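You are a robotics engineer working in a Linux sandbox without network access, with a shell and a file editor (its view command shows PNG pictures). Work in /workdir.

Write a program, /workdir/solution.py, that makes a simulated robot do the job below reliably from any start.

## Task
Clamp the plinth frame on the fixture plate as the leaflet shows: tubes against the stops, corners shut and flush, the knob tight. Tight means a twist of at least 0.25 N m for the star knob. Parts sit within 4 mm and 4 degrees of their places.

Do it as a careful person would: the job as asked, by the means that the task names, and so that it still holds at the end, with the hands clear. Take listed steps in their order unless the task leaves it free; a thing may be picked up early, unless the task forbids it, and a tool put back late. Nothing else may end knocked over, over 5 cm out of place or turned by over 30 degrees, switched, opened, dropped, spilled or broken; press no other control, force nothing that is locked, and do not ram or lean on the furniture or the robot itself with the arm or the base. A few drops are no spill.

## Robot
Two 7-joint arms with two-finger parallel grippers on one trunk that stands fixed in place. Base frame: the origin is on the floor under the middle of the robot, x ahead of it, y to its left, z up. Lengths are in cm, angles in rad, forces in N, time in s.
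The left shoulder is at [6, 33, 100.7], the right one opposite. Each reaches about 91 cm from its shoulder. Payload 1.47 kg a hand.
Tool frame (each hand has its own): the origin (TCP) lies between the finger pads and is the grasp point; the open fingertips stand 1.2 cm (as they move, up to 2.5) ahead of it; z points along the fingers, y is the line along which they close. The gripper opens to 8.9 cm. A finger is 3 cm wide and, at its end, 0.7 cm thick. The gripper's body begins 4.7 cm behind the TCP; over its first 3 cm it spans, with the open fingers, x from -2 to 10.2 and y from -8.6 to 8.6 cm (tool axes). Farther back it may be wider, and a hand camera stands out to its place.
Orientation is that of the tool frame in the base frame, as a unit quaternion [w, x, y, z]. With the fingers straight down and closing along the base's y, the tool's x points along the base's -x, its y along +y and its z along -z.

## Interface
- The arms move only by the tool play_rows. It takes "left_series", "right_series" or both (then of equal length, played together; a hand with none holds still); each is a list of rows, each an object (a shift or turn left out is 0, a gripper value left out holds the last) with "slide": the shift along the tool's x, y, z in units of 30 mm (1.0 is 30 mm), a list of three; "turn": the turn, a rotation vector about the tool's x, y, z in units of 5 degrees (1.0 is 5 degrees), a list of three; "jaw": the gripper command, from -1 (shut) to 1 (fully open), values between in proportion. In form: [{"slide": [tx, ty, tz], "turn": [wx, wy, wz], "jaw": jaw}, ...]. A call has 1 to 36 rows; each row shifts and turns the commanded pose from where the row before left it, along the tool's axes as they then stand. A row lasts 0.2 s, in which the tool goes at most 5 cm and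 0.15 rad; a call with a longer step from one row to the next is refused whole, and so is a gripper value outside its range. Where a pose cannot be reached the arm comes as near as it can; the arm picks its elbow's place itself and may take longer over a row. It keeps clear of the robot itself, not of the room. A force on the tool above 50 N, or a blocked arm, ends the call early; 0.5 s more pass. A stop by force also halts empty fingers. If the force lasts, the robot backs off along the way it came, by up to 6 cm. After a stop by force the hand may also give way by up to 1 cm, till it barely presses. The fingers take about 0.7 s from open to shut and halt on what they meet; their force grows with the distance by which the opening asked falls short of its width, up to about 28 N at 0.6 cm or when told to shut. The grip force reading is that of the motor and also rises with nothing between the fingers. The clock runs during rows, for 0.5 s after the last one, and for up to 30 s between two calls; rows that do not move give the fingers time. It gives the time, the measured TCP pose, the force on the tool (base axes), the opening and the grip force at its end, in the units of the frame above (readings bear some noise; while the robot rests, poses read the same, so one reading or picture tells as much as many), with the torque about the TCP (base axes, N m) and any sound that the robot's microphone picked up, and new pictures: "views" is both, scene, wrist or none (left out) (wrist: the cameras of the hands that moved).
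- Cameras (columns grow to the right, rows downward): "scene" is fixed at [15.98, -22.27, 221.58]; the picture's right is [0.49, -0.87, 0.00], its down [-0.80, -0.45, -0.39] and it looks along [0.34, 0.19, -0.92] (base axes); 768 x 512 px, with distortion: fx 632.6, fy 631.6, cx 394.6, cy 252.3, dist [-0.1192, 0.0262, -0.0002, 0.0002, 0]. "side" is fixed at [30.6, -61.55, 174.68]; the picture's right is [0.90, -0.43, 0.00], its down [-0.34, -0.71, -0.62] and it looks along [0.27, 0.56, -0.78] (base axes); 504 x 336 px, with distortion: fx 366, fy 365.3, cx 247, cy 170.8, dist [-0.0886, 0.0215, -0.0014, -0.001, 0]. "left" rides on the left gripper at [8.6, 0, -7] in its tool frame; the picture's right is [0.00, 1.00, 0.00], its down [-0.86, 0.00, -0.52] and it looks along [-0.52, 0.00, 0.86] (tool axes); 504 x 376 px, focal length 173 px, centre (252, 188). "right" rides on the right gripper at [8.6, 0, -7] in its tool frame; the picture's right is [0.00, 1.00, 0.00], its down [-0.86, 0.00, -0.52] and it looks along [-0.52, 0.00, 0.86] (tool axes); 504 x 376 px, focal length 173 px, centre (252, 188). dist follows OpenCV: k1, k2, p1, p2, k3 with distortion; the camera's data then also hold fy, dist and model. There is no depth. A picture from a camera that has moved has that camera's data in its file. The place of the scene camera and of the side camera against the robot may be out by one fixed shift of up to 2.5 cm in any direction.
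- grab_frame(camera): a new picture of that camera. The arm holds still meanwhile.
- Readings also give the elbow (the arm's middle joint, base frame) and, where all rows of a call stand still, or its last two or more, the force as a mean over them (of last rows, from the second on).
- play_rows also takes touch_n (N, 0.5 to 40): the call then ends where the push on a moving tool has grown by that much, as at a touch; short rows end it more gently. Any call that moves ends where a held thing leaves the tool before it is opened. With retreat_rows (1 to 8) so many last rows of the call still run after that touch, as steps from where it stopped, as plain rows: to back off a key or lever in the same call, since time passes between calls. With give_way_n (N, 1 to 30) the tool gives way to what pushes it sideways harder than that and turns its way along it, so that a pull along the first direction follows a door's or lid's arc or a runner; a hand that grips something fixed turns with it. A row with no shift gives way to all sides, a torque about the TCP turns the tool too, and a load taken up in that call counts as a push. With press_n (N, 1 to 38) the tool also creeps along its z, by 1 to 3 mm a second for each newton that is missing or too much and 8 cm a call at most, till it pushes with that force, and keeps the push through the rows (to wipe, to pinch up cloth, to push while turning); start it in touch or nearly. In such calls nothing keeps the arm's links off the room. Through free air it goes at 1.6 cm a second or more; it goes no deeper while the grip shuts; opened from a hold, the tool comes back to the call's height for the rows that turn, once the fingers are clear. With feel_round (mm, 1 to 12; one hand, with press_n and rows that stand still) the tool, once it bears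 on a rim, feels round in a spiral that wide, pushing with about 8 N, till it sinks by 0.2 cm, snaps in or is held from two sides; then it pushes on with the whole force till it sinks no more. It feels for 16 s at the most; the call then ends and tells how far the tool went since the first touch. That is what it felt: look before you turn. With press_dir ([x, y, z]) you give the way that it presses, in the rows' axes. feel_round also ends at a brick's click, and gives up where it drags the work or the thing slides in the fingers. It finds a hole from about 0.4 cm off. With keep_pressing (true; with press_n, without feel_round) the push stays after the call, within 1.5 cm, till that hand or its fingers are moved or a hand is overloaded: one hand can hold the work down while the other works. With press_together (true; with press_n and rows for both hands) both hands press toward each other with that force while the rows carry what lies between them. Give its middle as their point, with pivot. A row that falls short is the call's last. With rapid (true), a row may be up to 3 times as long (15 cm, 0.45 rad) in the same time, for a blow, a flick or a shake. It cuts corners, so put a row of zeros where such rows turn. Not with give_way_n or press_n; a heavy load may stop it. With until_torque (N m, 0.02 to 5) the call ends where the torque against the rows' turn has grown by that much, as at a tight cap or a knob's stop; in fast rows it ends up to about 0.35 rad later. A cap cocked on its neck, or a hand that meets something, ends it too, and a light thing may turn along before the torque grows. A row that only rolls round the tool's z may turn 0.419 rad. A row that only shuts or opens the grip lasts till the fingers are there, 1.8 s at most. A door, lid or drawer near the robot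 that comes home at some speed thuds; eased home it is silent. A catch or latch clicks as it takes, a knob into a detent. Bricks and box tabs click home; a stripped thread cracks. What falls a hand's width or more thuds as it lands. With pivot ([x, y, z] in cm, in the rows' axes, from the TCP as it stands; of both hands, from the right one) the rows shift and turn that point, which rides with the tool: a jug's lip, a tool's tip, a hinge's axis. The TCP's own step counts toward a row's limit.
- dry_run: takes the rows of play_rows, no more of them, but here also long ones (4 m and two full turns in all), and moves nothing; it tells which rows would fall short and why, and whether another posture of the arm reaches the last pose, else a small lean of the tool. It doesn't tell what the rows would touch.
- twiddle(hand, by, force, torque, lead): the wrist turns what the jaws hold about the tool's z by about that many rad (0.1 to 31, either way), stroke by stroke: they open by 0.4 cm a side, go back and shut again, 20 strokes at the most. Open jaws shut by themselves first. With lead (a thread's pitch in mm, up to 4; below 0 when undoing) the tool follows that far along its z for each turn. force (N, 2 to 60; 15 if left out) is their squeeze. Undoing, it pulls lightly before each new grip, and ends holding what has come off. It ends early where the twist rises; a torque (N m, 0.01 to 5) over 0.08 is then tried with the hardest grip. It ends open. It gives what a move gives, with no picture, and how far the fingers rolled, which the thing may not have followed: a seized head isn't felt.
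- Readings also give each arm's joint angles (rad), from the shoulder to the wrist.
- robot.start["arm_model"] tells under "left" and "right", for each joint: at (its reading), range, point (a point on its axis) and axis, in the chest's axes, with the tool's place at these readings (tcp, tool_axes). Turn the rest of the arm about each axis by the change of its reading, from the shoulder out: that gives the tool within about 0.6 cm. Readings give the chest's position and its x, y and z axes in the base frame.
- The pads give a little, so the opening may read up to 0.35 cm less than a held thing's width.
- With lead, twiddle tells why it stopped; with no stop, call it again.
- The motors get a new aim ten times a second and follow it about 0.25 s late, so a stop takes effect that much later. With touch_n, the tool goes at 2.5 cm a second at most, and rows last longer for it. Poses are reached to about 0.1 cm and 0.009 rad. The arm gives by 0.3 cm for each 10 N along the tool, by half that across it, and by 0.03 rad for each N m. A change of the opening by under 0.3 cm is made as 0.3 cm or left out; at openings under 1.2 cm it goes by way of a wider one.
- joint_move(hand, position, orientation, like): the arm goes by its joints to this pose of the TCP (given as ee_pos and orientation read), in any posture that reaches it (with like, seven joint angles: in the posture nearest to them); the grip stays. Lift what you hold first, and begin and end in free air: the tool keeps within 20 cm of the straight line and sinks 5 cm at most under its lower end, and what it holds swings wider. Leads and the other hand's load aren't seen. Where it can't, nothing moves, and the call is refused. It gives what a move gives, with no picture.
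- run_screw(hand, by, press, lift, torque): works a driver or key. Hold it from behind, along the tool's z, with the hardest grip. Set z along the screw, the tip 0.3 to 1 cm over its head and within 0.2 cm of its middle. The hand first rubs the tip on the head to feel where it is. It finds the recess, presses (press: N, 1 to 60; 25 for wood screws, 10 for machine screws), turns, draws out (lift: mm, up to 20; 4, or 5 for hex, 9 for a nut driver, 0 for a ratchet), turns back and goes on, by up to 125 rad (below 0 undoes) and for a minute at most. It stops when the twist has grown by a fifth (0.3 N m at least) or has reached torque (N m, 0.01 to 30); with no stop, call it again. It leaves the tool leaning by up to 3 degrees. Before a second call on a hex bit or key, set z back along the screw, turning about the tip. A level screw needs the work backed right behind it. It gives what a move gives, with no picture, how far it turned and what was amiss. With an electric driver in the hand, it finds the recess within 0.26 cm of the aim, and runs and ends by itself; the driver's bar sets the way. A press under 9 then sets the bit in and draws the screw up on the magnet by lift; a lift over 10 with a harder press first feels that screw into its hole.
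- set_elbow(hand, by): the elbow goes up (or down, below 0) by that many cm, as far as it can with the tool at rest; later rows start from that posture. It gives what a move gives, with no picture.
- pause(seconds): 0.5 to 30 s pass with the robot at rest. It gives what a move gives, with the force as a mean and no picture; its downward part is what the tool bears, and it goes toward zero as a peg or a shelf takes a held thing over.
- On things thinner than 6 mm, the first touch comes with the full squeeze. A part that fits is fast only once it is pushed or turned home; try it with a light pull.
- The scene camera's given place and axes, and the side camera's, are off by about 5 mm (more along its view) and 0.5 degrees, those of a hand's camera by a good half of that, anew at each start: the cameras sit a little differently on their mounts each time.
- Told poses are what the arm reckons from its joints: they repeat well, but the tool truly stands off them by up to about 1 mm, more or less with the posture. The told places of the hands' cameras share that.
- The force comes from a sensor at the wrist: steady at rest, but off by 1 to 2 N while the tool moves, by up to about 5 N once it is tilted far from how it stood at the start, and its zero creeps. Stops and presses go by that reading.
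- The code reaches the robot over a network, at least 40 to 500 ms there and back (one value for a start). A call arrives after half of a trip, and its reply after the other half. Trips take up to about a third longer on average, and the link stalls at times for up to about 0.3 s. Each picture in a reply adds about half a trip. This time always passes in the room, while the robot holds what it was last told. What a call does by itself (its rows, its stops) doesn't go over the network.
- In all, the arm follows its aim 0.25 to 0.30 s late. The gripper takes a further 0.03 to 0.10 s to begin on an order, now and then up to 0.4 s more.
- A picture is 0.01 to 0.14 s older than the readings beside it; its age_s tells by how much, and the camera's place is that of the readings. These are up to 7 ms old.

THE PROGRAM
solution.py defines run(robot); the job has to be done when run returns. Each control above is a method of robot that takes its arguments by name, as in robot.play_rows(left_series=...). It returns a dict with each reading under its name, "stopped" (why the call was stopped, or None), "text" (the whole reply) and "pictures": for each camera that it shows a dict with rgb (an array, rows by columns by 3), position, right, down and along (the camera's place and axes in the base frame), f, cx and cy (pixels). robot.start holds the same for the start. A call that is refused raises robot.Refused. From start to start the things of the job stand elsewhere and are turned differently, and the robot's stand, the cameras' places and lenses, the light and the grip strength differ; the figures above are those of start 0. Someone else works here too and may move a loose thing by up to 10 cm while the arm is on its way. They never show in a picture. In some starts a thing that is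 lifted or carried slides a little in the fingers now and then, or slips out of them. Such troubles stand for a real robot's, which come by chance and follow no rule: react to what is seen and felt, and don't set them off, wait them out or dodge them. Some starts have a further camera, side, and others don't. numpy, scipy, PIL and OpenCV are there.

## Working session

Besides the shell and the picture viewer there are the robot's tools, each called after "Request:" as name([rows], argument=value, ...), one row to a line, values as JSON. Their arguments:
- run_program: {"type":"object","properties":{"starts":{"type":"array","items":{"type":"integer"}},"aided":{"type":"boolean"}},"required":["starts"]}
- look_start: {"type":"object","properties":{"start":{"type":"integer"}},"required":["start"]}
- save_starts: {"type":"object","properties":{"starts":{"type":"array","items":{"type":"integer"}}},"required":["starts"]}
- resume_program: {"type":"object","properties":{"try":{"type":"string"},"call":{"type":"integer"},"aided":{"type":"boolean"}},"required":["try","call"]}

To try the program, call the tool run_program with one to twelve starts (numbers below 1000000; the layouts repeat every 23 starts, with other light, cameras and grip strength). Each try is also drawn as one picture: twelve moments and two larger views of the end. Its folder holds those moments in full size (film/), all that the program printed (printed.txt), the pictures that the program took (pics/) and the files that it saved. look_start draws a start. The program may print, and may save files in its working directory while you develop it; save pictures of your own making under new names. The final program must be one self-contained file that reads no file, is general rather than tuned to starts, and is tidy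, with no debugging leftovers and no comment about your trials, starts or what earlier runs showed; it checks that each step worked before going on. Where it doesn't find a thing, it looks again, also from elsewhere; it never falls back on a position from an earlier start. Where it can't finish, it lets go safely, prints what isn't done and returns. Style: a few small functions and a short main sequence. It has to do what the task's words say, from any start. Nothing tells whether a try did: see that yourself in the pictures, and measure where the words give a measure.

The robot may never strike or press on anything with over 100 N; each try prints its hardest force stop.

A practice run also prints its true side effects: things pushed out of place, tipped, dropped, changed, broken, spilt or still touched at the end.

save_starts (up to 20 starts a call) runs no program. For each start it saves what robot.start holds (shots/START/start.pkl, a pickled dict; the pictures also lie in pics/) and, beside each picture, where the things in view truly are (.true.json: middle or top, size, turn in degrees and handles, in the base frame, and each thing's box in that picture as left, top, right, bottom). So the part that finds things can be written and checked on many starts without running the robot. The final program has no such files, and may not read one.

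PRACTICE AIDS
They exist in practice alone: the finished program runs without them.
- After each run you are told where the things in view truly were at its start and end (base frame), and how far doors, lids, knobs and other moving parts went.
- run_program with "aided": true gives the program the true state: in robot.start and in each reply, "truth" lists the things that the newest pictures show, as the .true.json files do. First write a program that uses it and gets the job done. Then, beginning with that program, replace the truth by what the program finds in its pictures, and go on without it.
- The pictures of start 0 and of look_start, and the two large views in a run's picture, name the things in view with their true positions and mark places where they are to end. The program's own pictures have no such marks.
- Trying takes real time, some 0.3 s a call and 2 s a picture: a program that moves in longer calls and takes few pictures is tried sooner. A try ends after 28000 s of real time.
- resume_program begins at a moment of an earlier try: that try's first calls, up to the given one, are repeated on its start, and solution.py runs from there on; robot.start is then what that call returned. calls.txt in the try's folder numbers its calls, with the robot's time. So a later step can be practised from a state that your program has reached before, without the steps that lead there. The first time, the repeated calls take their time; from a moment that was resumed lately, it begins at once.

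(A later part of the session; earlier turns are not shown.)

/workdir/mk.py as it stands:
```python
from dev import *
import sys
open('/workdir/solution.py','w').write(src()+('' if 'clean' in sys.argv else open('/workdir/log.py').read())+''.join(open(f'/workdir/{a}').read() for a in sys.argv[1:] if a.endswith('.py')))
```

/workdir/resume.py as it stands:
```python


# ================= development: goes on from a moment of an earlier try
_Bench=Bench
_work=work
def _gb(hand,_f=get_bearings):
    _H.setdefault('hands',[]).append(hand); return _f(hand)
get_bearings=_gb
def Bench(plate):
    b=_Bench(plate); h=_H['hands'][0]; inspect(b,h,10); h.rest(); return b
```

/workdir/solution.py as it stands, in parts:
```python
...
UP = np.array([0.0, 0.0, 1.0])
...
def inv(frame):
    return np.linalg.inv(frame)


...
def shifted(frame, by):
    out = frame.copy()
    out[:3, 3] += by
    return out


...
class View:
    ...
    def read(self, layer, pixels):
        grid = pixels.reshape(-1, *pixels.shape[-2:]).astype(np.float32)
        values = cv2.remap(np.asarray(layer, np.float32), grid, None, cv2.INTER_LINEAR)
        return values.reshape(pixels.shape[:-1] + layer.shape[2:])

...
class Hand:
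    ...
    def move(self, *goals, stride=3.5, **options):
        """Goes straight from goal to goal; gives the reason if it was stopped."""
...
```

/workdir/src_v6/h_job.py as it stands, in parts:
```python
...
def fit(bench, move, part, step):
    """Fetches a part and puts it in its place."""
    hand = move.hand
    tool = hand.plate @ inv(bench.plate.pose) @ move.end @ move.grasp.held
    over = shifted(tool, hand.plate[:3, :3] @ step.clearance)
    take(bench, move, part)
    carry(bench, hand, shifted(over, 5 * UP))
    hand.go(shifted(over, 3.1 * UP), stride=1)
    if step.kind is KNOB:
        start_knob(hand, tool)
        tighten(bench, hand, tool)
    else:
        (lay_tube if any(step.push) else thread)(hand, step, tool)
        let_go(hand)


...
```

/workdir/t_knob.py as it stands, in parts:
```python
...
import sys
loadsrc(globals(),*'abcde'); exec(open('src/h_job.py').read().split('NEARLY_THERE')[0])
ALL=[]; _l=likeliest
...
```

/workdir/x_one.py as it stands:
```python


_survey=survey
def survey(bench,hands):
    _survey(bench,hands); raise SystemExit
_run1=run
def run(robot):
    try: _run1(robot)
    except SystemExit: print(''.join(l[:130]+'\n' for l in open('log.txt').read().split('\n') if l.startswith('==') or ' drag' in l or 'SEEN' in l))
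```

```bash
cd /workdir && python3 mk.py resume.py x_one.py && md5sum solution.py /tmp/sol_topple.py; ls runs | tail -15; diff -r src src_v6 | head -40
```

```text
ab16f93a66aa581be7fbd7092eef4a8d  solution.py
ab16f93a66aa581be7fbd7092eef4a8d  /tmp/sol_topple.py
034_start150
034_start151
034_start152
035_start1000
035_start1001
035_start1002
035_start1003
035_start1004
035_start1005
035_start1006
035_start1007
036_start1001
036_start1006
037_start1001
038_start1001
diff -r src/a_parts.py src_v6/a_parts.py
60,63d59
<     def on_edge(self):
<         return self.kind is BAR and abs(self.pose[2, 1]) > 0.9
< 
<     @property
diff -r src/g_plan.py src_v6/g_plan.py
151,152c151
<                         off = shifted(tools[k], clearance)
<                         tight = max(tight, self.cost(off, grasp.width, grasp.opening))
---
>                         tight = max(tight, self.cost(shifted(tools[k], clearance), grasp.width, grasp.opening))
174c173,175
<         yaws = yaw_of(part.pose) + np.array([-90, 90]) if part.on_edge else range(0, 360, 30)
---
>         topples, yaws = part.kind is BAR and abs(part.pose[2, 1]) > 0.9, range(0, 360, 30)
>         if topples:
>             yaws = yaw_of(part.pose) + np.array([-90, 90])
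180c181
<             end = pose((*middle[:2], part.foot), yaw + 90) if part.on_edge else shifted(part.pose, shift)
---
>             end = pose((*middle[:2], part.foot), yaw + 90) if topples else shifted(part.pose, shift)
198,199d198
<         if part.on_edge:
<             rows = rows[(rows[:, 4] >= 20) & (rows[:, 5] != 0)]  # only a fingertip's corner lets it topple
```

Request:
resume_program(try="036_start1006", call=373, aided=true)

```text
start 1006: the program ran to its end; ended at 957 s after 99 calls; force stops 0; side effects: none; picture: runs/039_start1006/film.png
truly, at the start (base frame, cm): locating stop middle [67.0, -17.9, 76.9], turned -88.0 degrees; locating stop middle [82.6, -21.6, 76.5], turned -32.0 degrees; locating stop middle [67.2, -23.5, 76.9], turned -88.0 degrees; locating stop middle [61.2, -30.3, 76.5], turned 111.0 degrees; long tube middle [62.1, 22.1, 75.0], turned 3.0 degrees; short tube middle [58.1, 41.3, 75.0], turned -2.0 degrees; short tube middle [86.5, 40.4, 75.0], turned -62.0 degrees; long tube middle [55.9, 31.0, 75.0], turned 15.0 degrees; clamp bar middle [46.7, -0.3, 74.6], turned -64.0 degrees; star knob middle [45.2, -8.6, 75.3], turned -28.0 degrees; push cap middle [55.5, 47.5, 74.8], turned -90.0 degrees
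truly, at the end (base frame, cm): locating stop middle [69.0, -1.5, 78.5], turned -70.0 degrees; locating stop middle [64.0, -6.5, 78.5], turned -23.0 degrees; locating stop middle [69.0, 13.5, 78.5], turned -69.0 degrees; locating stop middle [64.0, 18.5, 78.5], turned 147.0 degrees; long tube middle [56.5, 6.1, 79.0], turned -90.0 degrees; short tube middle [61.6, 16.3, 79.0], turned 0.0 degrees; short tube middle [61.6, -4.2, 79.0], turned 0.0 degrees; long tube middle [66.8, 5.9, 79.0], turned -90.0 degrees; clamp bar middle [40.9, 0.8, 74.6], turned -51.0 degrees; star knob middle [45.2, -8.6, 75.3], turned -28.0 degrees; ball handle middle [61.5, 47.0, 76.5], turned -90.0 degrees; push cap middle [55.5, 47.5, 74.8], turned -90.0 degrees; angle stop middle [68.5, 46.0, 76.5], turned -90.0 degrees; bending lever middle [60.7, 53.5, 76.2], turned 0.0 degrees; tall stop middle [73.5, 46.0, 77.3], turned -90.0 degrees; short stop rack middle [71.0, 46.0, 75.0], turned -90.0 degrees
== drag clamp bar  cost 6.6 left at [42.4  2.8 79.4] [-30.  20. -20.] w0.0
  [890] l drag.approach.grip [56.   42.02 97.06] [-0.2  0.2  0.3] F[-0.2  0.   1. ] w0.0
  [894] l drag.approach.travel [42.01  4.2  85.95] [-30.   20.1 -20. ] F[-0.3 -0.3  1.5] w0.0
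  SEEN sight clamp bar score 0.95 moved 0.07 err [ 0.16 -0.12  0.05] -0.7 tilt 90
  [895] l drag.approach.go [42.45  2.93 82.52] [-30.1  19.9 -20.1] F[-0.3 -0.6  1.4] w0.0
  SEEN sight clamp bar score 0.96 moved 0.04 err [ 0.15 -0.16  0.05] -0.9 tilt 90
  [896] l drag.go [42.49  2.9  80.09] [-30.   20.  -20.1] F[-0.1 -0.5  1.1] w0.0
  [898] l drag.touch [42.5   2.88 79.33] [-30.   20.1 -20. ] F[-0.3  0.1  2.1] w0.0 STOP touch
  [899] l drag [42.54  2.85 79.32] [-30.   20.  -20.1] F[-1.9  0.7  8.2] w0.0
  [901] l drag [44.33  0.48 78.8 ] [-30.1  20.  -20. ] F[-0.1 -0.7  1.3] w0.0
  [902] l drag.go [44.25  0.54 81.81] [-30.   20.  -20.1] F[-0.2 -0.3  1.2] w0.0
```

Request:
resume_program(try="036_start1006", call=593, aided=true)

```text
start 1006: the program ran to its end; ended at 1416 s after 99 calls; force stops 0; side effects: none; picture: runs/040_start1006/film.png
truly, at the start (base frame, cm): locating stop middle [67.0, -17.9, 76.9], turned -88.0 degrees; locating stop middle [82.6, -21.6, 76.5], turned -32.0 degrees; locating stop middle [67.2, -23.5, 76.9], turned -88.0 degrees; locating stop middle [61.2, -30.3, 76.5], turned 111.0 degrees; long tube middle [62.1, 22.1, 75.0], turned 3.0 degrees; short tube middle [58.1, 41.3, 75.0], turned -2.0 degrees; short tube middle [86.5, 40.4, 75.0], turned -62.0 degrees; long tube middle [55.9, 31.0, 75.0], turned 15.0 degrees; clamp bar middle [46.7, -0.3, 74.6], turned -64.0 degrees; star knob middle [45.2, -8.6, 75.3], turned -28.0 degrees; push cap middle [55.5, 47.5, 74.8], turned -90.0 degrees
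truly, at the end (base frame, cm): locating stop middle [69.0, -1.5, 78.5], turned -70.0 degrees; locating stop middle [64.0, -6.5, 78.5], turned -23.0 degrees; locating stop middle [69.0, 13.5, 78.5], turned -69.0 degrees; locating stop middle [64.0, 18.5, 78.5], turned 147.0 degrees; long tube middle [56.5, 5.9, 79.0], turned -90.0 degrees; short tube middle [61.6, 16.3, 79.0], turned 0.0 degrees; short tube middle [61.6, -4.2, 79.0], turned 0.0 degrees; long tube middle [66.8, 5.9, 79.0], turned -90.0 degrees; clamp bar middle [40.6, 9.8, 74.6], turned 94.0 degrees; star knob middle [45.2, -8.6, 75.3], turned -28.0 degrees; ball handle middle [61.5, 47.0, 76.5], turned -90.0 degrees; push cap middle [55.5, 47.5, 74.8], turned -90.0 degrees; angle stop middle [68.5, 46.0, 76.5], turned -90.0 degrees; bending lever middle [60.7, 53.5, 76.2], turned 0.0 degrees; tall stop middle [73.5, 46.0, 77.3], turned -90.0 degrees; short stop rack middle [71.0, 46.0, 75.0], turned -90.0 degrees
== drag clamp bar  cost 7.2 right at [38.8  9.7 79.4] [ 60.  20. -20.] w0.0
  [1348] r drag.approach.grip [ 56.04 -42.02  96.91] [ 0.1 -0.2  0.2] F[ 0.8 -0.3 -0.3] w0.0
  [1353] r drag.approach.travel [37.39  9.41 86.27] [ 59.9  19.9 -19.7] F[ 0.2  0.5 -1.3] w0.0
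  SEEN sight clamp bar score 0.96 moved 0.14 err [0.07 0.01 0.05] 0.4 tilt 90
  [1354] r drag.approach.go [38.86  9.83 82.55] [ 60.1  20.  -20. ] F[ 0.2  0.2 -1.2] w0.0
  SEEN sight clamp bar score 0.85 moved 0.12 err [-0.02 -0.07  0.05] 1.3 tilt 90
  [1355] r drag.go [38.7   9.78 80.11] [ 60.   20.  -20.1] F[ 0.2  0.6 -1.2] w0.0
  [1357] r drag.touch [38.82  9.78 79.3 ] [ 60.   20.  -20.1] F[ 0.2  0.3 -1.1] w0.0 STOP touch
  [1358] r drag [38.81  9.89 79.29] [ 60.   20.1 -20.1] F[-2.  -2.1  8.1] w0.0
  [1359] r drag [38.68 12.77 78.68] [ 60.   20.1 -20. ] F[ 0.1  0.2 -1.3] w0.0
  [1360] r drag.go [38.67 12.75 81.6 ] [ 60.1  20.  -20. ] F[ 0.3  0.1 -1.3] w0.0
```

```bash
cd /workdir; cat src/f_hand.py; cat sh.py
```

```text
# ---------------------------------------------------------------- moving a hand

TRAVEL_HEIGHT = 89.0
TRAVEL_REACH = 66.0


def angles_of(frame):
    """Heading, tilt and roll of a tool pose."""
    upright = Rotation.from_matrix(frame[:3, :3] * (1, -1, -1))
    return upright.as_euler('ZYX', degrees=True) * (1, -1, 1)


def between(start, goal, stride, swing=6.5):
    """Poses in even steps from start (left out) to goal."""
    first = np.r_[start[:3, 3], angles_of(start)]
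    change = np.r_[goal[:3, 3], angles_of(goal)] - first
    count = np.ceil(max(np.linalg.norm(change[:3]) / stride, abs(change[3:]).sum() / swing, 1))
    steps = first + change * np.arange(1, count + 1)[:, None] / count
    return [tool_pose(step[:3], *step[3:]) for step in steps]


def way_through(start, goals, stride=3.5):
    way = [start]
    for goal in goals:
        way += between(way[-1], goal, stride)
    return way


def rows_along(way):
    steps = [inv(here) @ there for here, there in zip(way, way[1:])]
    return [{'slide': (step[:3, 3] / 3).tolist(),
             'turn': (Rotation.from_matrix(step[:3, :3]).as_rotvec(degrees=True) / 5).tolist()}
            for step in steps]


class Hand:
    """One arm: its readings, the pose it was last told, and its camera's corrections."""

    def __init__(self, robot, name):
        self.robot, self.name = robot, name
        self.side = 1 if name == 'left' else -1
        self.home = tool_pose((56, 42 * self.side, 97))
        self.mount, self.wood, self.plate = np.zeros(6), None, None
        self.load = None
        self.note(robot.start)

    def note(self, reply):
        """Takes in the readings of a reply; gives the reason if its call was stopped."""
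        self.reply = reply
        self.pose = pose(reply[f'{self.name}_ee_pos'])
        turn = np.roll(reply[f'{self.name}_orientation'], -1)
        self.pose[:3, :3] = Rotation.from_quat(turn).as_matrix()
        self.aim = self.pose
        self.opening = reply[f'{self.name}_grip_width']
        self.force = np.array(reply[f'{self.name}_force'])
        return reply['stopped']

    def play(self, rows, **options):
        """Plays the rows; gives the reason if they were stopped."""
        for first in range(0, len(rows), 36):
            series = {f'{self.name}_series': rows[first:first + 36]}
            stopped = self.note(self.robot.play_rows(**series, **options))
            if stopped:
                return stopped
        return None

    def move(self, *goals, stride=3.5, **options):
        """Goes straight from goal to goal; gives the reason if it was stopped."""
        way = way_through(self.aim, goals, stride)
        stopped = self.play(rows_along(way), **options)
        miss = self.pose[:3, 3] - way[-1][:3, 3]
        if not stopped and np.linalg.norm(miss) < 0.25:
            self.aim = shifted(way[-1], 0.3 * miss)
        return stopped

    def is_at(self, goal):
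        return np.linalg.norm(self.pose[:3, 3] - goal[:3, 3]) < 0.6

    def go(self, *goals, **options):
        """A move that nothing should stop."""
        stopped = self.move(*goals, **options)
        if not stopped and not self.is_at(goals[-1]):
            stopped = self.move(goals[-1], stride=0.5, touch_n=6)
        if stopped or not self.is_at(goals[-1]):
            raise self.trouble(stopped or 'out of reach')

    def trouble(self, stopped):
        reason = stopped.split('): ')[-1].split(';')[0]
        return Trouble(f'the {self.name} hand stopped short ({reason})')

    def route(self, goal):
        """Up, back from the leaflets, across, and forward till over the goal."""
        def over(frame, farthest=np.inf):
            x, _, z = frame[:3, 3]
            return shifted(frame, (min(farthest - x, 0), 0, max(TRAVEL_HEIGHT - z, 0)))

        return over(self.aim), over(self.aim, TRAVEL_REACH), over(goal, TRAVEL_REACH), over(goal)

    def travel(self, goal, route=None):
        """Goes to a distant goal; if the arm's posture keeps it from there, then by way of home."""
        stopped = self.move(*(route or self.route(goal)), goal)
        if stopped:
            raise self.trouble(stopped)
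        if not self.is_at(goal):
            if 'out of reach' in self.reply['text']:
                self.move(*self.route(self.home), self.home)
                self.unfold()
            self.go(*self.route(goal), goal)

    def touch(self, shift, stride=0.1, force=4):
        """Creeps by this shift or till it meets something; tells whether it did."""
        return bool(self.move(shifted(self.aim, shift), stride=stride, touch_n=force))

    def pressing(self, force):
        """The options of a call that presses straight down."""
        return {'press_n': force, 'press_dir': (-UP @ self.pose[:3, :3]).tolist()}

    def grip(self, *openings):
        aim = self.aim
        self.play([{'jaw': float(np.clip(2 * opening / FULL_OPENING - 1, -1, 1))} for opening in openings])
        self.aim = aim

    def twisted(self):
        shoulder, _, upper_arm, _, forearm = np.abs(self.reply[f'{self.name}_joint angles'][:5])
        return max(shoulder, upper_arm) > 1.3 or forearm > 1.6

    def rest(self):
        if not self.is_at(self.home):
            self.travel(self.home)
        if self.twisted():
            self.unfold()

    def unfold(self):
        """Goes home by the joints, into a posture with every joint well inside its range."""
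        for x, y, z in self.home[:3, 3] + [(0, 0, 0), (0, 0, 8), (-8, 0, 15)]:
            with contextlib.suppress(self.robot.Refused):
                self.note(self.robot.joint_move(hand=self.name, position=[x, y, z], orientation=[0, 1, 0, 0],
                                                like=[0, 0.5, 0, 1.8, 0, 1, 0]))
                return

    def look(self):
        picture = self.robot.grab_frame(camera=self.name)['pictures'][self.name]
        view = View(picture, self.pose, self.opening, self.mount)
        if self.wood is not None:
            view.sort_colours(self.wood)
        return view

    def look_from(self, place, heading=0.0, tilt=CAMERA_TILT):
        """A picture with the camera at this place; at the default tilt it looks straight down."""
        frame = tool_pose((0, 0, 0), heading, tilt)
        self.travel(shifted(frame, place - apply(frame, CAMERA)))
        return self.look()
import sys,re
L=[l for l in open(sys.argv[1]+'/log.txt').read().split('\n') if 'stops so far' not in l]
pat=sys.argv[2]; n=int(sys.argv[3]); k=int(sys.argv[4]) if len(sys.argv)>4 else 0; skip=int(sys.argv[5]) if len(sys.argv)>5 else 0
i=[i for i,l in enumerate(L) if pat in l][k]
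for l in L[i+skip:i+n]:
    l=re.sub(r' +',' ',l).replace('fit.','').replace('take.','').replace('approach.','').replace('inspect.inspect','inspect').replace('[ ','[').replace(' ]',']')
    print(re.sub(r'STOP stopped in row.*touch.*','TOUCH',l)[:150])
```

```bash
cd /workdir && cat runs/035_start1001/printed.txt; sed -n 395,470p runs/035_start1001/calls.txt | cut -c1-170
```

```text
Looking again, since the left stop did not go home.
Looking again, since the left hand stopped short (the held thing left the tool).
Looking again, since the fingers met something on the way to the short tube.
Looking again, since the fingers met something on the way to the short tube.
The frame is clamped.
395 934.3 s play_rows
396 938.5 s play_rows
397 941.2 s play_rows
398 945.5 s play_rows
399 946.5 s play_rows
400 949.4 s play_rows
401 949.7 s grab_frame
402 952.5 s play_rows
403 952.8 s grab_frame
404 956.0 s play_rows
405 956.2 s grab_frame
406 960.1 s play_rows
407 960.3 s grab_frame
408 963.2 s play_rows
409 963.4 s grab_frame
410 965.3 s play_rows
411 966.2 s play_rows
412 969.0 s play_rows
413 969.2 s grab_frame
414 972.4 s play_rows
415 972.5 s grab_frame
416 976.5 s play_rows
417 977.9 s play_rows
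418 981.2 s play_rows
419 981.5 s grab_frame
420 984.4 s play_rows
421 984.6 s grab_frame
422 987.9 s play_rows
423 988.1 s grab_frame
424 992.0 s play_rows
425 992.2 s grab_frame
426 995.0 s play_rows
427 995.3 s grab_frame
428 999.8 s play_rows
429 1019.4 s play_rows
430 1023.5 s play_rows
431 1025.9 s play_rows
432 1028.2 s play_rows
433 1029.8 s play_rows
434 1035.3 s play_rows
435 1036.2 s play_rows
436 1037.8 s play_rows
437 1039.3 s play_rows
438 1041.1 s play_rows
439 1042.4 s play_rows
440 1044.8 s play_rows
441 1045.0 s grab_frame
442 1046.6 s play_rows
443 1049.1 s play_rows
444 1051.3 s play_rows
445 1053.8 s play_rows
446 1055.0 s play_rows
447 1058.2 s play_rows
448 1059.1 s play_rows
449 1060.2 s play_rows
450 1061.8 s play_rows
451 1063.5 s play_rows
452 1064.9 s play_rows
453 1067.2 s play_rows
454 1067.4 s grab_frame
455 1069.1 s play_rows
456 1071.7 s play_rows
457 1074.0 s play_rows
458 1076.6 s play_rows
459 1078.3 s play_rows
460 1081.6 s play_rows
461 1082.5 s play_rows
462 1083.7 s play_rows
463 1085.2 s play_rows
464 1087.0 s play_rows
465 1088.3 s play_rows
466 1090.7 s play_rows
467 1090.9 s grab_frame
468 1092.5 s play_rows
469 1095.8 s play_rows
470 1098.0 s play_rows
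```

```bash
cd /workdir && cp -r src src_v7 && python3 - <<'EOF'
p='src/h_job.py'
s=open(p).read()
old='''    tool = hand.plate @ inv(bench.plate.pose) @ move.end @ move.grasp.held
    there = shifted(tool, (move.start - move.end)[:3, 3])
'''
new='''    tool = hand.plate @ inv(bench.plate.pose) @ move.end @ move.grasp.held
    tool = shifted(tool, 0.2 * any(step.push) * UP)  # the fingertips must not rub on the plate
    there = shifted(tool, (move.start - move.end)[:3, 3])
'''
assert s.count(old)==1
open(p,'w').write(s.replace(old,new))
EOF
python3 mk.py && python3 -m py_compile solution.py && cat rep.py && cat log.py | head -70
```

```text
import sys,glob,re
for d in sorted(glob.glob(f'runs/{sys.argv[1]}_*')):
    L=open(d+'/log.txt').read().split('\n'); out=[]
    for l in L:
        if l.startswith('=='):
            w=l.split(); out.append({'fit':'','mend':'m','drag':'D','set_aside':'A'}[w[1]]+{'locating':'o','long':'L','short':'s','clamp':'b','star':'k'}[w[2]])
        if l.startswith('Looking'): out.append('['+l[25:85]+']')
        if l.startswith(('Traceback','Not done')): out.append(l[:80])
    F=max((abs(float(x)),l) for l in L if ' F[' in l for x in l.split(' F[')[1].split(']')[0].split())
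    print(d[5:],' '.join(out),'| Fmax',F[0],F[1].split()[2] if F[0]>20 else '')


# ================= development logging (not part of the program)
import pickle,sys,time,traceback
np.set_printoptions(suppress=True,precision=2,linewidth=200)
def wrap(angle, period=360.0): return (angle + period / 2) % period - period / 2
def apart(a, b): return np.linalg.norm(a[:2, 3] - b[:2, 3])
_N=[0]; _T=[None]; _H={}
def _callers():
    out=[]; f=sys._getframe(2)
    while f and f.f_code.co_name!='run':
        n=f.f_code.co_name
        if not n.startswith(('_','<')) and n not in ('first_look','play','move','advance','note','look','work'): out.append(n)
        f=f.f_back
    return '.'.join(out[::-1])
_note=Hand.note
def _n(self,reply):
    r=_note(self,reply); _N[0]+=1
    c=_callers()
    if r or 'out of reach' in reply['text'] or not any(k in c for k in ('sweep','look_from','rest')):
        print(f"  [{reply['time_s']:.0f}] {self.name[0]} {c} {self.pose[:3,3]} {angles_of(self.pose).round(1)} F{self.force.round(1)} w{self.opening}"+''.join(' '+l[:200] for l in reply['text'].split('\n') if 'out of reach' in l or 'sound' in l or 'heard' in l)+(' STOP '+('touch' if 'changed by as much as was asked' in r else r.split('hand): ')[-1].split('; the commanded')[0][:110]) if r else ''))
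    extra=[l for l in reply['text'].split('\n') if not l.startswith(('left_','right_','chest','time','stopped','left joints','right joints','left hand out','right hand out','stops so far'))]
    if extra and _N[0]>2: print('      TEXT',extra)
    return r
Hand.note=_n
def _look(self):
    rep=self.robot.grab_frame(camera=self.name); pic=rep['pictures'][self.name]; _T[0]=rep.get('truth')
    view=View(pic,self.pose,self.opening,self.mount)
    if self.wood is not None: view.sort_colours(self.wood)
    c=_callers(); _H['n']=_H.get('n',0)+1; n=f"{_H['n']:03d}_{self.name[0]}_{c.replace('.look_from','')}"
    m=_H.get('move'); exp=None
    if m is not None and m.grasp is not None: exp=(_H['part'].kind.name,m.grasp.held,_H['part'].pose)
    pickle.dump(dict(pic=dict(pic,rgb=cv2.imencode('.png',pic['rgb'][...,::-1])[1]),placed=_H.get('placed'),truth=_T[0],tool=self.pose,opening=self.opening,mount=self.mount,wood=self.wood,plate=self.plate,exp=exp,fitted=_H.get('fitted')),open(n+'.pkl','wb'))
    if _T[0] and exp and self.reply[self.name+'_finger_force']>10 and self.opening>1:
        ts=[t for t in _T[0] if t['name']==exp[0]]
        if ts:
            t=min(ts,key=lambda t:np.linalg.norm(np.array(t['centre'])-self.pose[:3,3]))
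            e=apply(self.pose@inv(exp[1]),_H['part'].kind.middle)
            print('  INHAND',n,exp[0],'off(tool axes)',(np.array(t['centre'])-e)@self.pose[:3,:3],'yaw',t['yaw'],'tilt',t['tilt'])
    return view
Hand.look=_look
def _truth(kind,frame):
    ts=[t for t in _T[0] or [] if t['name']==kind.name]
    if not ts: return ''
    c=apply(frame,kind.middle); t=min(ts,key=lambda t:np.linalg.norm(np.array(t['centre'])-c))
    yaw=wrap(yaw_of(frame)-t['yaw']-90*(kind is BAR),kind.period) if kind is not STOP else 0
    return f"err {c-t['centre']} {yaw:.1f} tilt {t['tilt']}"
_refine=refine
def refine(views,part,*a,**k):
    r=_refine(views,part,*a,**k); c=sys._getframe(1).f_code.co_name
    if c=='seen_in_place' and r.score<(.7 if part.kind.colour=='steel' else .45): print(f'  LOWSCORE {part.kind.name} {r.score:.2f}')
    if c in ('sight',): print(f'  SEEN {c} {part.kind.name} score {r.score:.2f} moved {apart(r.pose,part.pose):.2f}',_truth(part.kind,r.pose))
    return r
_inspect=inspect
def inspect(bench,hand,count):
    steps=STEPS[:count]; r=_inspect(bench,hand,count); _H['placed']=len(bench.placed)
    print('  ERRS',' '.join(f'{s.error(p):.2f}/{p.score:.2f}' for s,p in bench.placed.items()))
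    for s,p in bench.placed.items():
        if s is steps[-1] or s.error(p)>0.24 or (len(steps)==10 and any(s.push)): print(f'  INSPECT {s.name} score {p.score:.2f} error {s.error(p):.2f} off {(p.pose-s.place)[:2,3]} {wrap(yaw_of(p.pose)-yaw_of(s.place),180):.1f} |',_truth(s.kind,pose((61.5,round(hand.plate[1,3]),78))@p.pose))
    return r
def _wrap(name):
    f=globals()[name]
    def _g(bench,move,part,*a):
        _H['move']=move; _H['part']=part; _H['fitted']=len(bench.placed)
        t=move.start@move.grasp.pose
        print(f'== {name} {part.kind.name} {a[0].name if a else ""} cost {move.cost:.1f} {move.hand.name} at {t[:3,3].round(1)} {angles_of(t).round()} w{move.grasp.width:.1f}')
        return f(bench,move,part,*a)
    globals()[name]=_g
for _k in ('drag','set_aside','fit','mend'): _wrap(_k)
_stock=Bench.take_stock
```

Request:
run_program(starts=[153,154,155,156,157,158], aided=true)

```text
start 153: the program ran to its end; ended at 1168 s after 416 calls; force stops 0; side effects: none; picture: runs/041_start153/film.png
truly, at the start (base frame, cm): locating stop middle [60.8, -14.8, 76.5], turned 179.0 degrees; locating stop middle [80.4, -23.8, 76.5], turned -31.0 degrees; locating stop middle [68.6, -32.9, 76.5], turned 100.0 degrees; locating stop middle [80.4, -33.9, 76.5], turned 132.0 degrees; long tube middle [62.0, 25.6, 75.0], turned -4.0 degrees; short tube middle [54.8, 37.6, 75.0], turned 32.0 degrees; short tube middle [68.7, 38.9, 75.0], turned 19.0 degrees; long tube middle [66.6, 31.8, 75.0], turned 1.0 degrees; clamp bar middle [63.1, -28.1, 74.6], turned -8.0 degrees; star knob middle [54.8, -23.9, 75.3], turned -82.0 degrees; push cap middle [55.5, 47.5, 74.8], turned -90.0 degrees; bending lever middle [60.7, 53.5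, 76.2], turned 0.0 degrees; ball handle middle [61.5, 47.0, 76.5], turned -90.0 degrees
truly, at the end (base frame, cm): locating stop middle [69.0, -1.5, 78.5], turned -171.0 degrees; locating stop middle [69.0, 13.5, 78.5], turned -1.0 degrees; locating stop middle [64.0, -6.5, 78.5], turned 120.0 degrees; locating stop middle [64.0, 18.5, 78.5], turned 174.0 degrees; long tube middle [56.5, 6.0, 79.0], turned -90.0 degrees; short tube middle [61.6, 16.3, 79.0], turned 0.0 degrees; short tube middle [61.6, -4.3, 79.0], turned 0.0 degrees; long tube middle [66.8, 6.0, 79.0], turned -90.0 degrees; clamp bar middle [61.5, 6.0, 80.6], turned -90.0 degrees; star knob middle [61.5, 6.0, 82.5], turned -117.0 degrees; ball handle middle [61.5, 47.0, 76.5], turned -90.0 degrees; push cap middle [55.5, 47.5, 74.8], turned -90.0 degrees; angle stop middle [68.5, 46.0, 76.5], turned -90.0 degrees; bending lever middle [60.7, 53.5, 76.2], turned 0.0 degrees; tall stop middle [73.5, 46.0, 77.3], turned -90.0 degrees; short stop rack middle [71.0, 46.0, 75.0], turned -90.0 degrees
Looking again, since the right hand stopped short (the held thing left the tool).
Looking again, since the right hand stopped short (the held thing left the tool).
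Looking again, since the left hand stopped short (the held thing left the tool).
Looking again, since the left hand stopped short (the held thing left the tool).
The frame is clamped.

start 154: the program ran to its end; ended at 958 s after 359 calls; force stops 0; side effects: none; picture: runs/041_start154/film.png
truly, at the start (base frame, cm): locating stop middle [69.0, -21.0, 76.9], turned -97.0 degrees; locating stop middle [73.0, -12.2, 76.5], turned -23.0 degrees; locating stop middle [70.1, -32.9, 76.5], turned 29.0 degrees; locating stop middle [73.8, -27.2, 76.9], turned -97.0 degrees; long tube middle [58.1, 23.6, 75.0], turned -9.0 degrees; short tube middle [55.6, 40.8, 75.0], turned 65.0 degrees; short tube middle [68.0, 39.5, 75.0], turned 3.0 degrees; long tube middle [73.1, 33.3, 75.0], turned 0.0 degrees; clamp bar middle [63.0, -11.6, 74.6], turned 90.0 degrees; star knob middle [54.7, -23.6, 75.3], turned 71.0 degrees
truly, at the end (base frame, cm): locating stop middle [64.0, 18.5, 78.5], turned -71.0 degrees; locating stop middle [64.0, -6.5, 78.5], turned 28.0 degrees; locating stop middle [69.0, -1.5, 78.5], turned 61.0 degrees; locating stop middle [69.0, 13.5, 78.5], turned -77.0 degrees; long tube middle [56.5, 6.0, 79.0], turned -90.0 degrees; short tube middle [61.6, 16.3, 79.0], turned 0.0 degrees; short tube middle [61.6, -4.3, 79.0], turned 0.0 degrees; long tube middle [66.8, 6.0, 79.0], turned -90.0 degrees; clamp bar middle [61.6, 5.9, 80.6], turned 90.0 degrees; star knob middle [61.5, 6.0, 82.5], turned 63.0 degrees; ball handle middle [61.5, 47.0, 76.5], turned -90.0 degrees; push cap middle [55.5, 47.5, 74.8], turned -90.0 degrees; angle stop middle [68.5, 46.0, 76.5], turned -90.0 degrees; bending lever middle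 [60.7, 53.5, 76.2], turned 0.0 degrees; tall stop middle [73.5, 46.0, 77.3], turned -90.0 degrees; short stop rack middle [71.0, 46.0, 75.0], turned -90.0 degrees
The frame is clamped.

start 155: the program ran to its end; ended at 1107 s after 446 calls; force stops 0; side effects: none; picture: runs/041_start155/film.png
truly, at the start (base frame, cm): locating stop middle [67.0, -17.9, 76.9], turned -88.0 degrees; locating stop middle [82.6, -21.6, 76.5], turned -32.0 degrees; locating stop middle [67.2, -23.5, 76.9], turned -88.0 degrees; locating stop middle [61.2, -30.3, 76.5], turned 111.0 degrees; long tube middle [62.1, 22.1, 75.0], turned 3.0 degrees; short tube middle [58.1, 41.3, 75.0], turned -2.0 degrees; short tube middle [86.5, 40.4, 75.0], turned -62.0 degrees; long tube middle [55.9, 31.0, 75.0], turned 15.0 degrees; clamp bar middle [46.7, -0.3, 74.6], turned -64.0 degrees; star knob middle [45.2, -8.6, 75.3], turned -28.0 degrees; push cap middle [55.5, 47.5, 74.8], turned -90.0 degrees; ball handle middle [61.5, 47.0, 76.5], turned -90.0 degrees; angle stop middle [68.5, 46.0, 76.5], turned -90.0 degrees
truly, at the end (base frame, cm): locating stop middle [64.0, 18.5, 78.5], turned -66.0 degrees; locating stop middle [64.0, -6.5, 78.5], turned -10.0 degrees; locating stop middle [69.0, 13.5, 78.5], turned -72.0 degrees; locating stop middle [69.0, -1.5, 78.5], turned 143.0 degrees; long tube middle [56.5, 6.0, 79.0], turned -90.0 degrees; short tube middle [61.6, 16.3, 79.0], turned 0.0 degrees; short tube middle [61.6, -4.3, 79.0], turned 0.0 degrees; long tube middle [66.8, 6.0, 79.0], turned -90.0 degrees; clamp bar middle [61.5, 5.9, 80.6], turned -91.0 degrees; star knob middle [61.5, 6.0, 82.5], turned -53.0 degrees; ball handle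 middle [61.5, 47.0, 76.5], turned -90.0 degrees; push cap middle [55.5, 47.5, 74.8], turned -90.0 degrees; angle stop middle [68.5, 46.0, 76.5], turned -90.0 degrees; bending lever middle [60.7, 53.5, 76.2], turned 0.0 degrees; tall stop middle [73.5, 46.0, 77.3], turned -90.0 degrees; short stop rack middle [71.0, 46.0, 75.0], turned -90.0 degrees
Looking again, since the right hand stopped short (the held thing left the tool).
The frame is clamped.

start 156: the program ran to its end; ended at 748 s after 262 calls; force stops 0; side effects: none; picture: runs/041_start156/film.png
truly, at the start (base frame, cm): locating stop middle [64.7, -18.0, 76.5], turned -85.0 degrees; locating stop middle [84.5, -16.8, 76.5], turned 64.0 degrees; locating stop middle [67.7, -30.7, 76.9], turned -102.0 degrees; locating stop middle [87.2, -25.8, 76.5], turned -29.0 degrees; long tube middle [57.6, 26.4, 75.0], turned -9.0 degrees; short tube middle [47.3, 41.6, 75.0], turned -99.0 degrees; short tube middle [80.0, 36.6, 75.0], turned 176.0 degrees; long tube middle [65.6, 32.0, 75.0], turned 0.0 degrees; clamp bar middle [45.0, -19.1, 74.6], turned 159.0 degrees; star knob middle [65.7, -11.6, 75.3], turned -155.0 degrees; square stop rack middle [71.0, -28.6, 75.2], turned -102.0 degrees
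truly, at the end (base frame, cm): locating stop middle [69.0, 13.5, 78.5], turned -61.0 degrees; locating stop middle [64.0, -6.5, 78.5], turned 49.0 degrees; locating stop middle [69.0, -1.5, 78.5], turned -78.0 degrees; locating stop middle [64.0, 18.5, 78.5], turned 11.0 degrees; long tube middle [56.5, 6.0, 79.0], turned -90.0 degrees; short tube middle [61.6, 16.3, 79.0], turned 180.0 degrees; short tube middle [61.6, -4.3, 79.0], turned -180.0 degrees; long tube middle [66.8, 5.9, 79.0], turned -90.0 degrees; clamp bar middle [61.5, 6.0, 80.6], turned -90.0 degrees; star knob middle [61.5, 6.0, 82.5], turned 126.0 degrees; ball handle middle [61.5, 47.0, 76.5], turned -90.0 degrees; push cap middle [55.5, 47.5, 74.8], turned -90.0 degrees; angle stop middle [68.5, 46.0, 76.5], turned -90.0 degrees; bending lever middle [60.7, 53.5, 76.2], turned 0.0 degrees; tall stop middle [73.5, 46.0, 77.3], turned -90.0 degrees; short stop rack middle [71.0, 46.0, 75.0], turned -90.0 degrees
The frame is clamped.

start 157: the program ran to its end; ended at 1084 s after 361 calls; force stops 0; side effects: none; picture: runs/041_start157/film.png
truly, at the start (base frame, cm): locating stop middle [58.2, -25.5, 76.9], turned -92.0 degrees; locating stop middle [74.4, -9.1, 76.5], turned 170.0 degrees; locating stop middle [78.2, -26.8, 76.5], turned 58.0 degrees; locating stop middle [63.5, -31.3, 76.9], turned -92.0 degrees; long tube middle [57.9, 27.2, 75.0], turned -177.0 degrees; short tube middle [61.0, 39.6, 75.0], turned -178.0 degrees; short tube middle [76.7, 39.4, 75.0], turned 16.0 degrees; long tube middle [54.5, 32.7, 75.0], turned 6.0 degrees; clamp bar middle [55.8, -14.2, 74.6], turned -79.0 degrees; star knob middle [40.9, -18.4, 75.3], turned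 -124.0 degrees
truly, at the end (base frame, cm): locating stop middle [69.0, -1.5, 78.5], turned -74.0 degrees; locating stop middle [64.0, 18.5, 78.5], turned -132.0 degrees; locating stop middle [69.0, 13.5, 78.5], turned 79.0 degrees; locating stop middle [64.0, -6.5, 78.5], turned -54.0 degrees; long tube middle [56.5, 6.0, 79.0], turned 90.0 degrees; short tube middle [61.6, 16.3, 79.0], turned 180.0 degrees; short tube middle [61.6, -4.3, 79.0], turned 0.0 degrees; long tube middle [66.8, 6.0, 79.0], turned -90.0 degrees; clamp bar middle [61.5, 6.0, 80.6], turned -90.0 degrees; star knob middle [61.5, 6.0, 82.5], turned -115.0 degrees; ball handle middle [61.5, 47.0, 76.5], turned -90.0 degrees; push cap middle [55.5, 47.5, 74.8], turned -90.0 degrees; angle stop middle [68.5, 46.0, 76.5], turned -90.0 degrees; bending lever middle [60.7, 53.5, 76.2], turned 0.0 degrees; square stop rack middle [60.8, -28.4, 75.2], turned -92.0 degrees; tall stop middle [73.5, 46.0, 77.3], turned -90.0 degrees
The frame is clamped.

start 158: the program ran to its end; ended at 888 s after 314 calls; force stops 0; side effects: none; picture: runs/041_start158/film.png
truly, at the start (base frame, cm): locating stop middle [63.8, -18.3, 76.9], turned -79.0 degrees; locating stop middle [70.1, -11.3, 76.5], turned 50.0 degrees; locating stop middle [73.4, -31.5, 76.5], turned -26.0 degrees; locating stop middle [79.8, -19.5, 76.5], turned 15.0 degrees; long tube middle [53.4, 25.6, 75.0], turned -179.0 degrees; short tube middle [50.6, 40.5, 75.0], turned 31.0 degrees; short tube middle [75.8, 39.1, 75.0], turned -170.0 degrees; long tube middle [63.0, 31.3, 75.0], turned -4.0 degrees; clamp bar middle [51.3, -11.7, 74.6], turned 78.0 degrees; star knob middle [54.9, -24.4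, 75.3], turned -136.0 degrees; push cap middle [55.5, 47.5, 74.8], turned -90.0 degrees; ball handle middle [61.5, 47.0, 76.5], turned -90.0 degrees
truly, at the end (base frame, cm): locating stop middle [69.0, -1.5, 78.5], turned -59.0 degrees; locating stop middle [64.0, -6.5, 78.5], turned -9.0 degrees; locating stop middle [69.0, 13.5, 78.5], turned 10.0 degrees; locating stop middle [64.0, 18.5, 78.5], turned 63.0 degrees; long tube middle [56.5, 5.9, 79.0], turned 90.0 degrees; short tube middle [61.6, 16.3, 79.0], turned 0.0 degrees; short tube middle [61.6, -4.3, 79.0], turned 180.0 degrees; long tube middle [66.8, 6.0, 79.0], turned -90.0 degrees; clamp bar middle [61.6, 5.9, 80.6], turned 90.0 degrees; star knob middle [61.5, 6.0, 82.5], turned -118.0 degrees; ball handle middle [61.5, 47.0, 76.5], turned -90.0 degrees; push cap middle [55.5, 47.5, 74.8], turned -90.0 degrees; angle stop middle [68.5, 46.0, 76.5], turned -90.0 degrees; bending lever middle [60.7, 53.5, 76.2], turned 0.0 degrees; tall stop middle [73.5, 46.0, 77.3], turned -90.0 degrees; short stop rack middle [71.0, 46.0, 75.0], turned -90.0 degrees
The frame is clamped.
```

```bash
cd /workdir; python3 rep.py 041; python3 mk.py clean && python3 -m py_compile solution.py && cp solution.py final_v2.py && md5sum solution.py && wc -l solution.py && awk 'length>110' solution.py | wc -l; grep -n "truth\|open(\|pickle\|print(" solution.py
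```

```text
041_start153 o o o o [right hand stopped short (the held thing left the tool).] [right hand stopped short (the held thing left the tool).] o L s [left hand stopped short (the held thing left the tool).] s [left hand stopped short (the held thing left the tool).] s ms As s ms L b k | Fmax 7.9 
041_start154 o o o o L mL s ms s ms DL L mL Db b k | Fmax 7.3 
041_start155 o o [right hand stopped short (the held thing left the tool).] o o o L s ms Ds s ms DL ms L mL Db b k | Fmax 8.6 
041_start156 o o o o L mL s ms s ms L b k | Fmax 7.2 
041_start157 Ao o o o o L mL s ms As s ms L mL b k | Fmax 5.8 
041_start158 o o o o L s ms ms Ds s ms ms L b k | Fmax 8.1 
f794b85bcb16dd52e089540461d08b35  solution.py
1661 solution.py
0
665:def footprint(part):
699:        cells = footprint(part)
732:        rim = widen(footprint(self.plate).astype(np.uint8), 0.25)
733:        return part.pose[2, 3] < PLATE_TOP - 2.5 and rim[footprint(part)].any()
1067:        return ((self.near[gap] > part.foot + 0.1) | self.edge)[footprint(part)].sum()
1640:            print(f'Looking again, since {trouble}.')
1650:    print(f'Not done: {left}.' if left else 'The frame is clamped.')
1658:        print(f'Nothing is done, since {trouble}.')
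```

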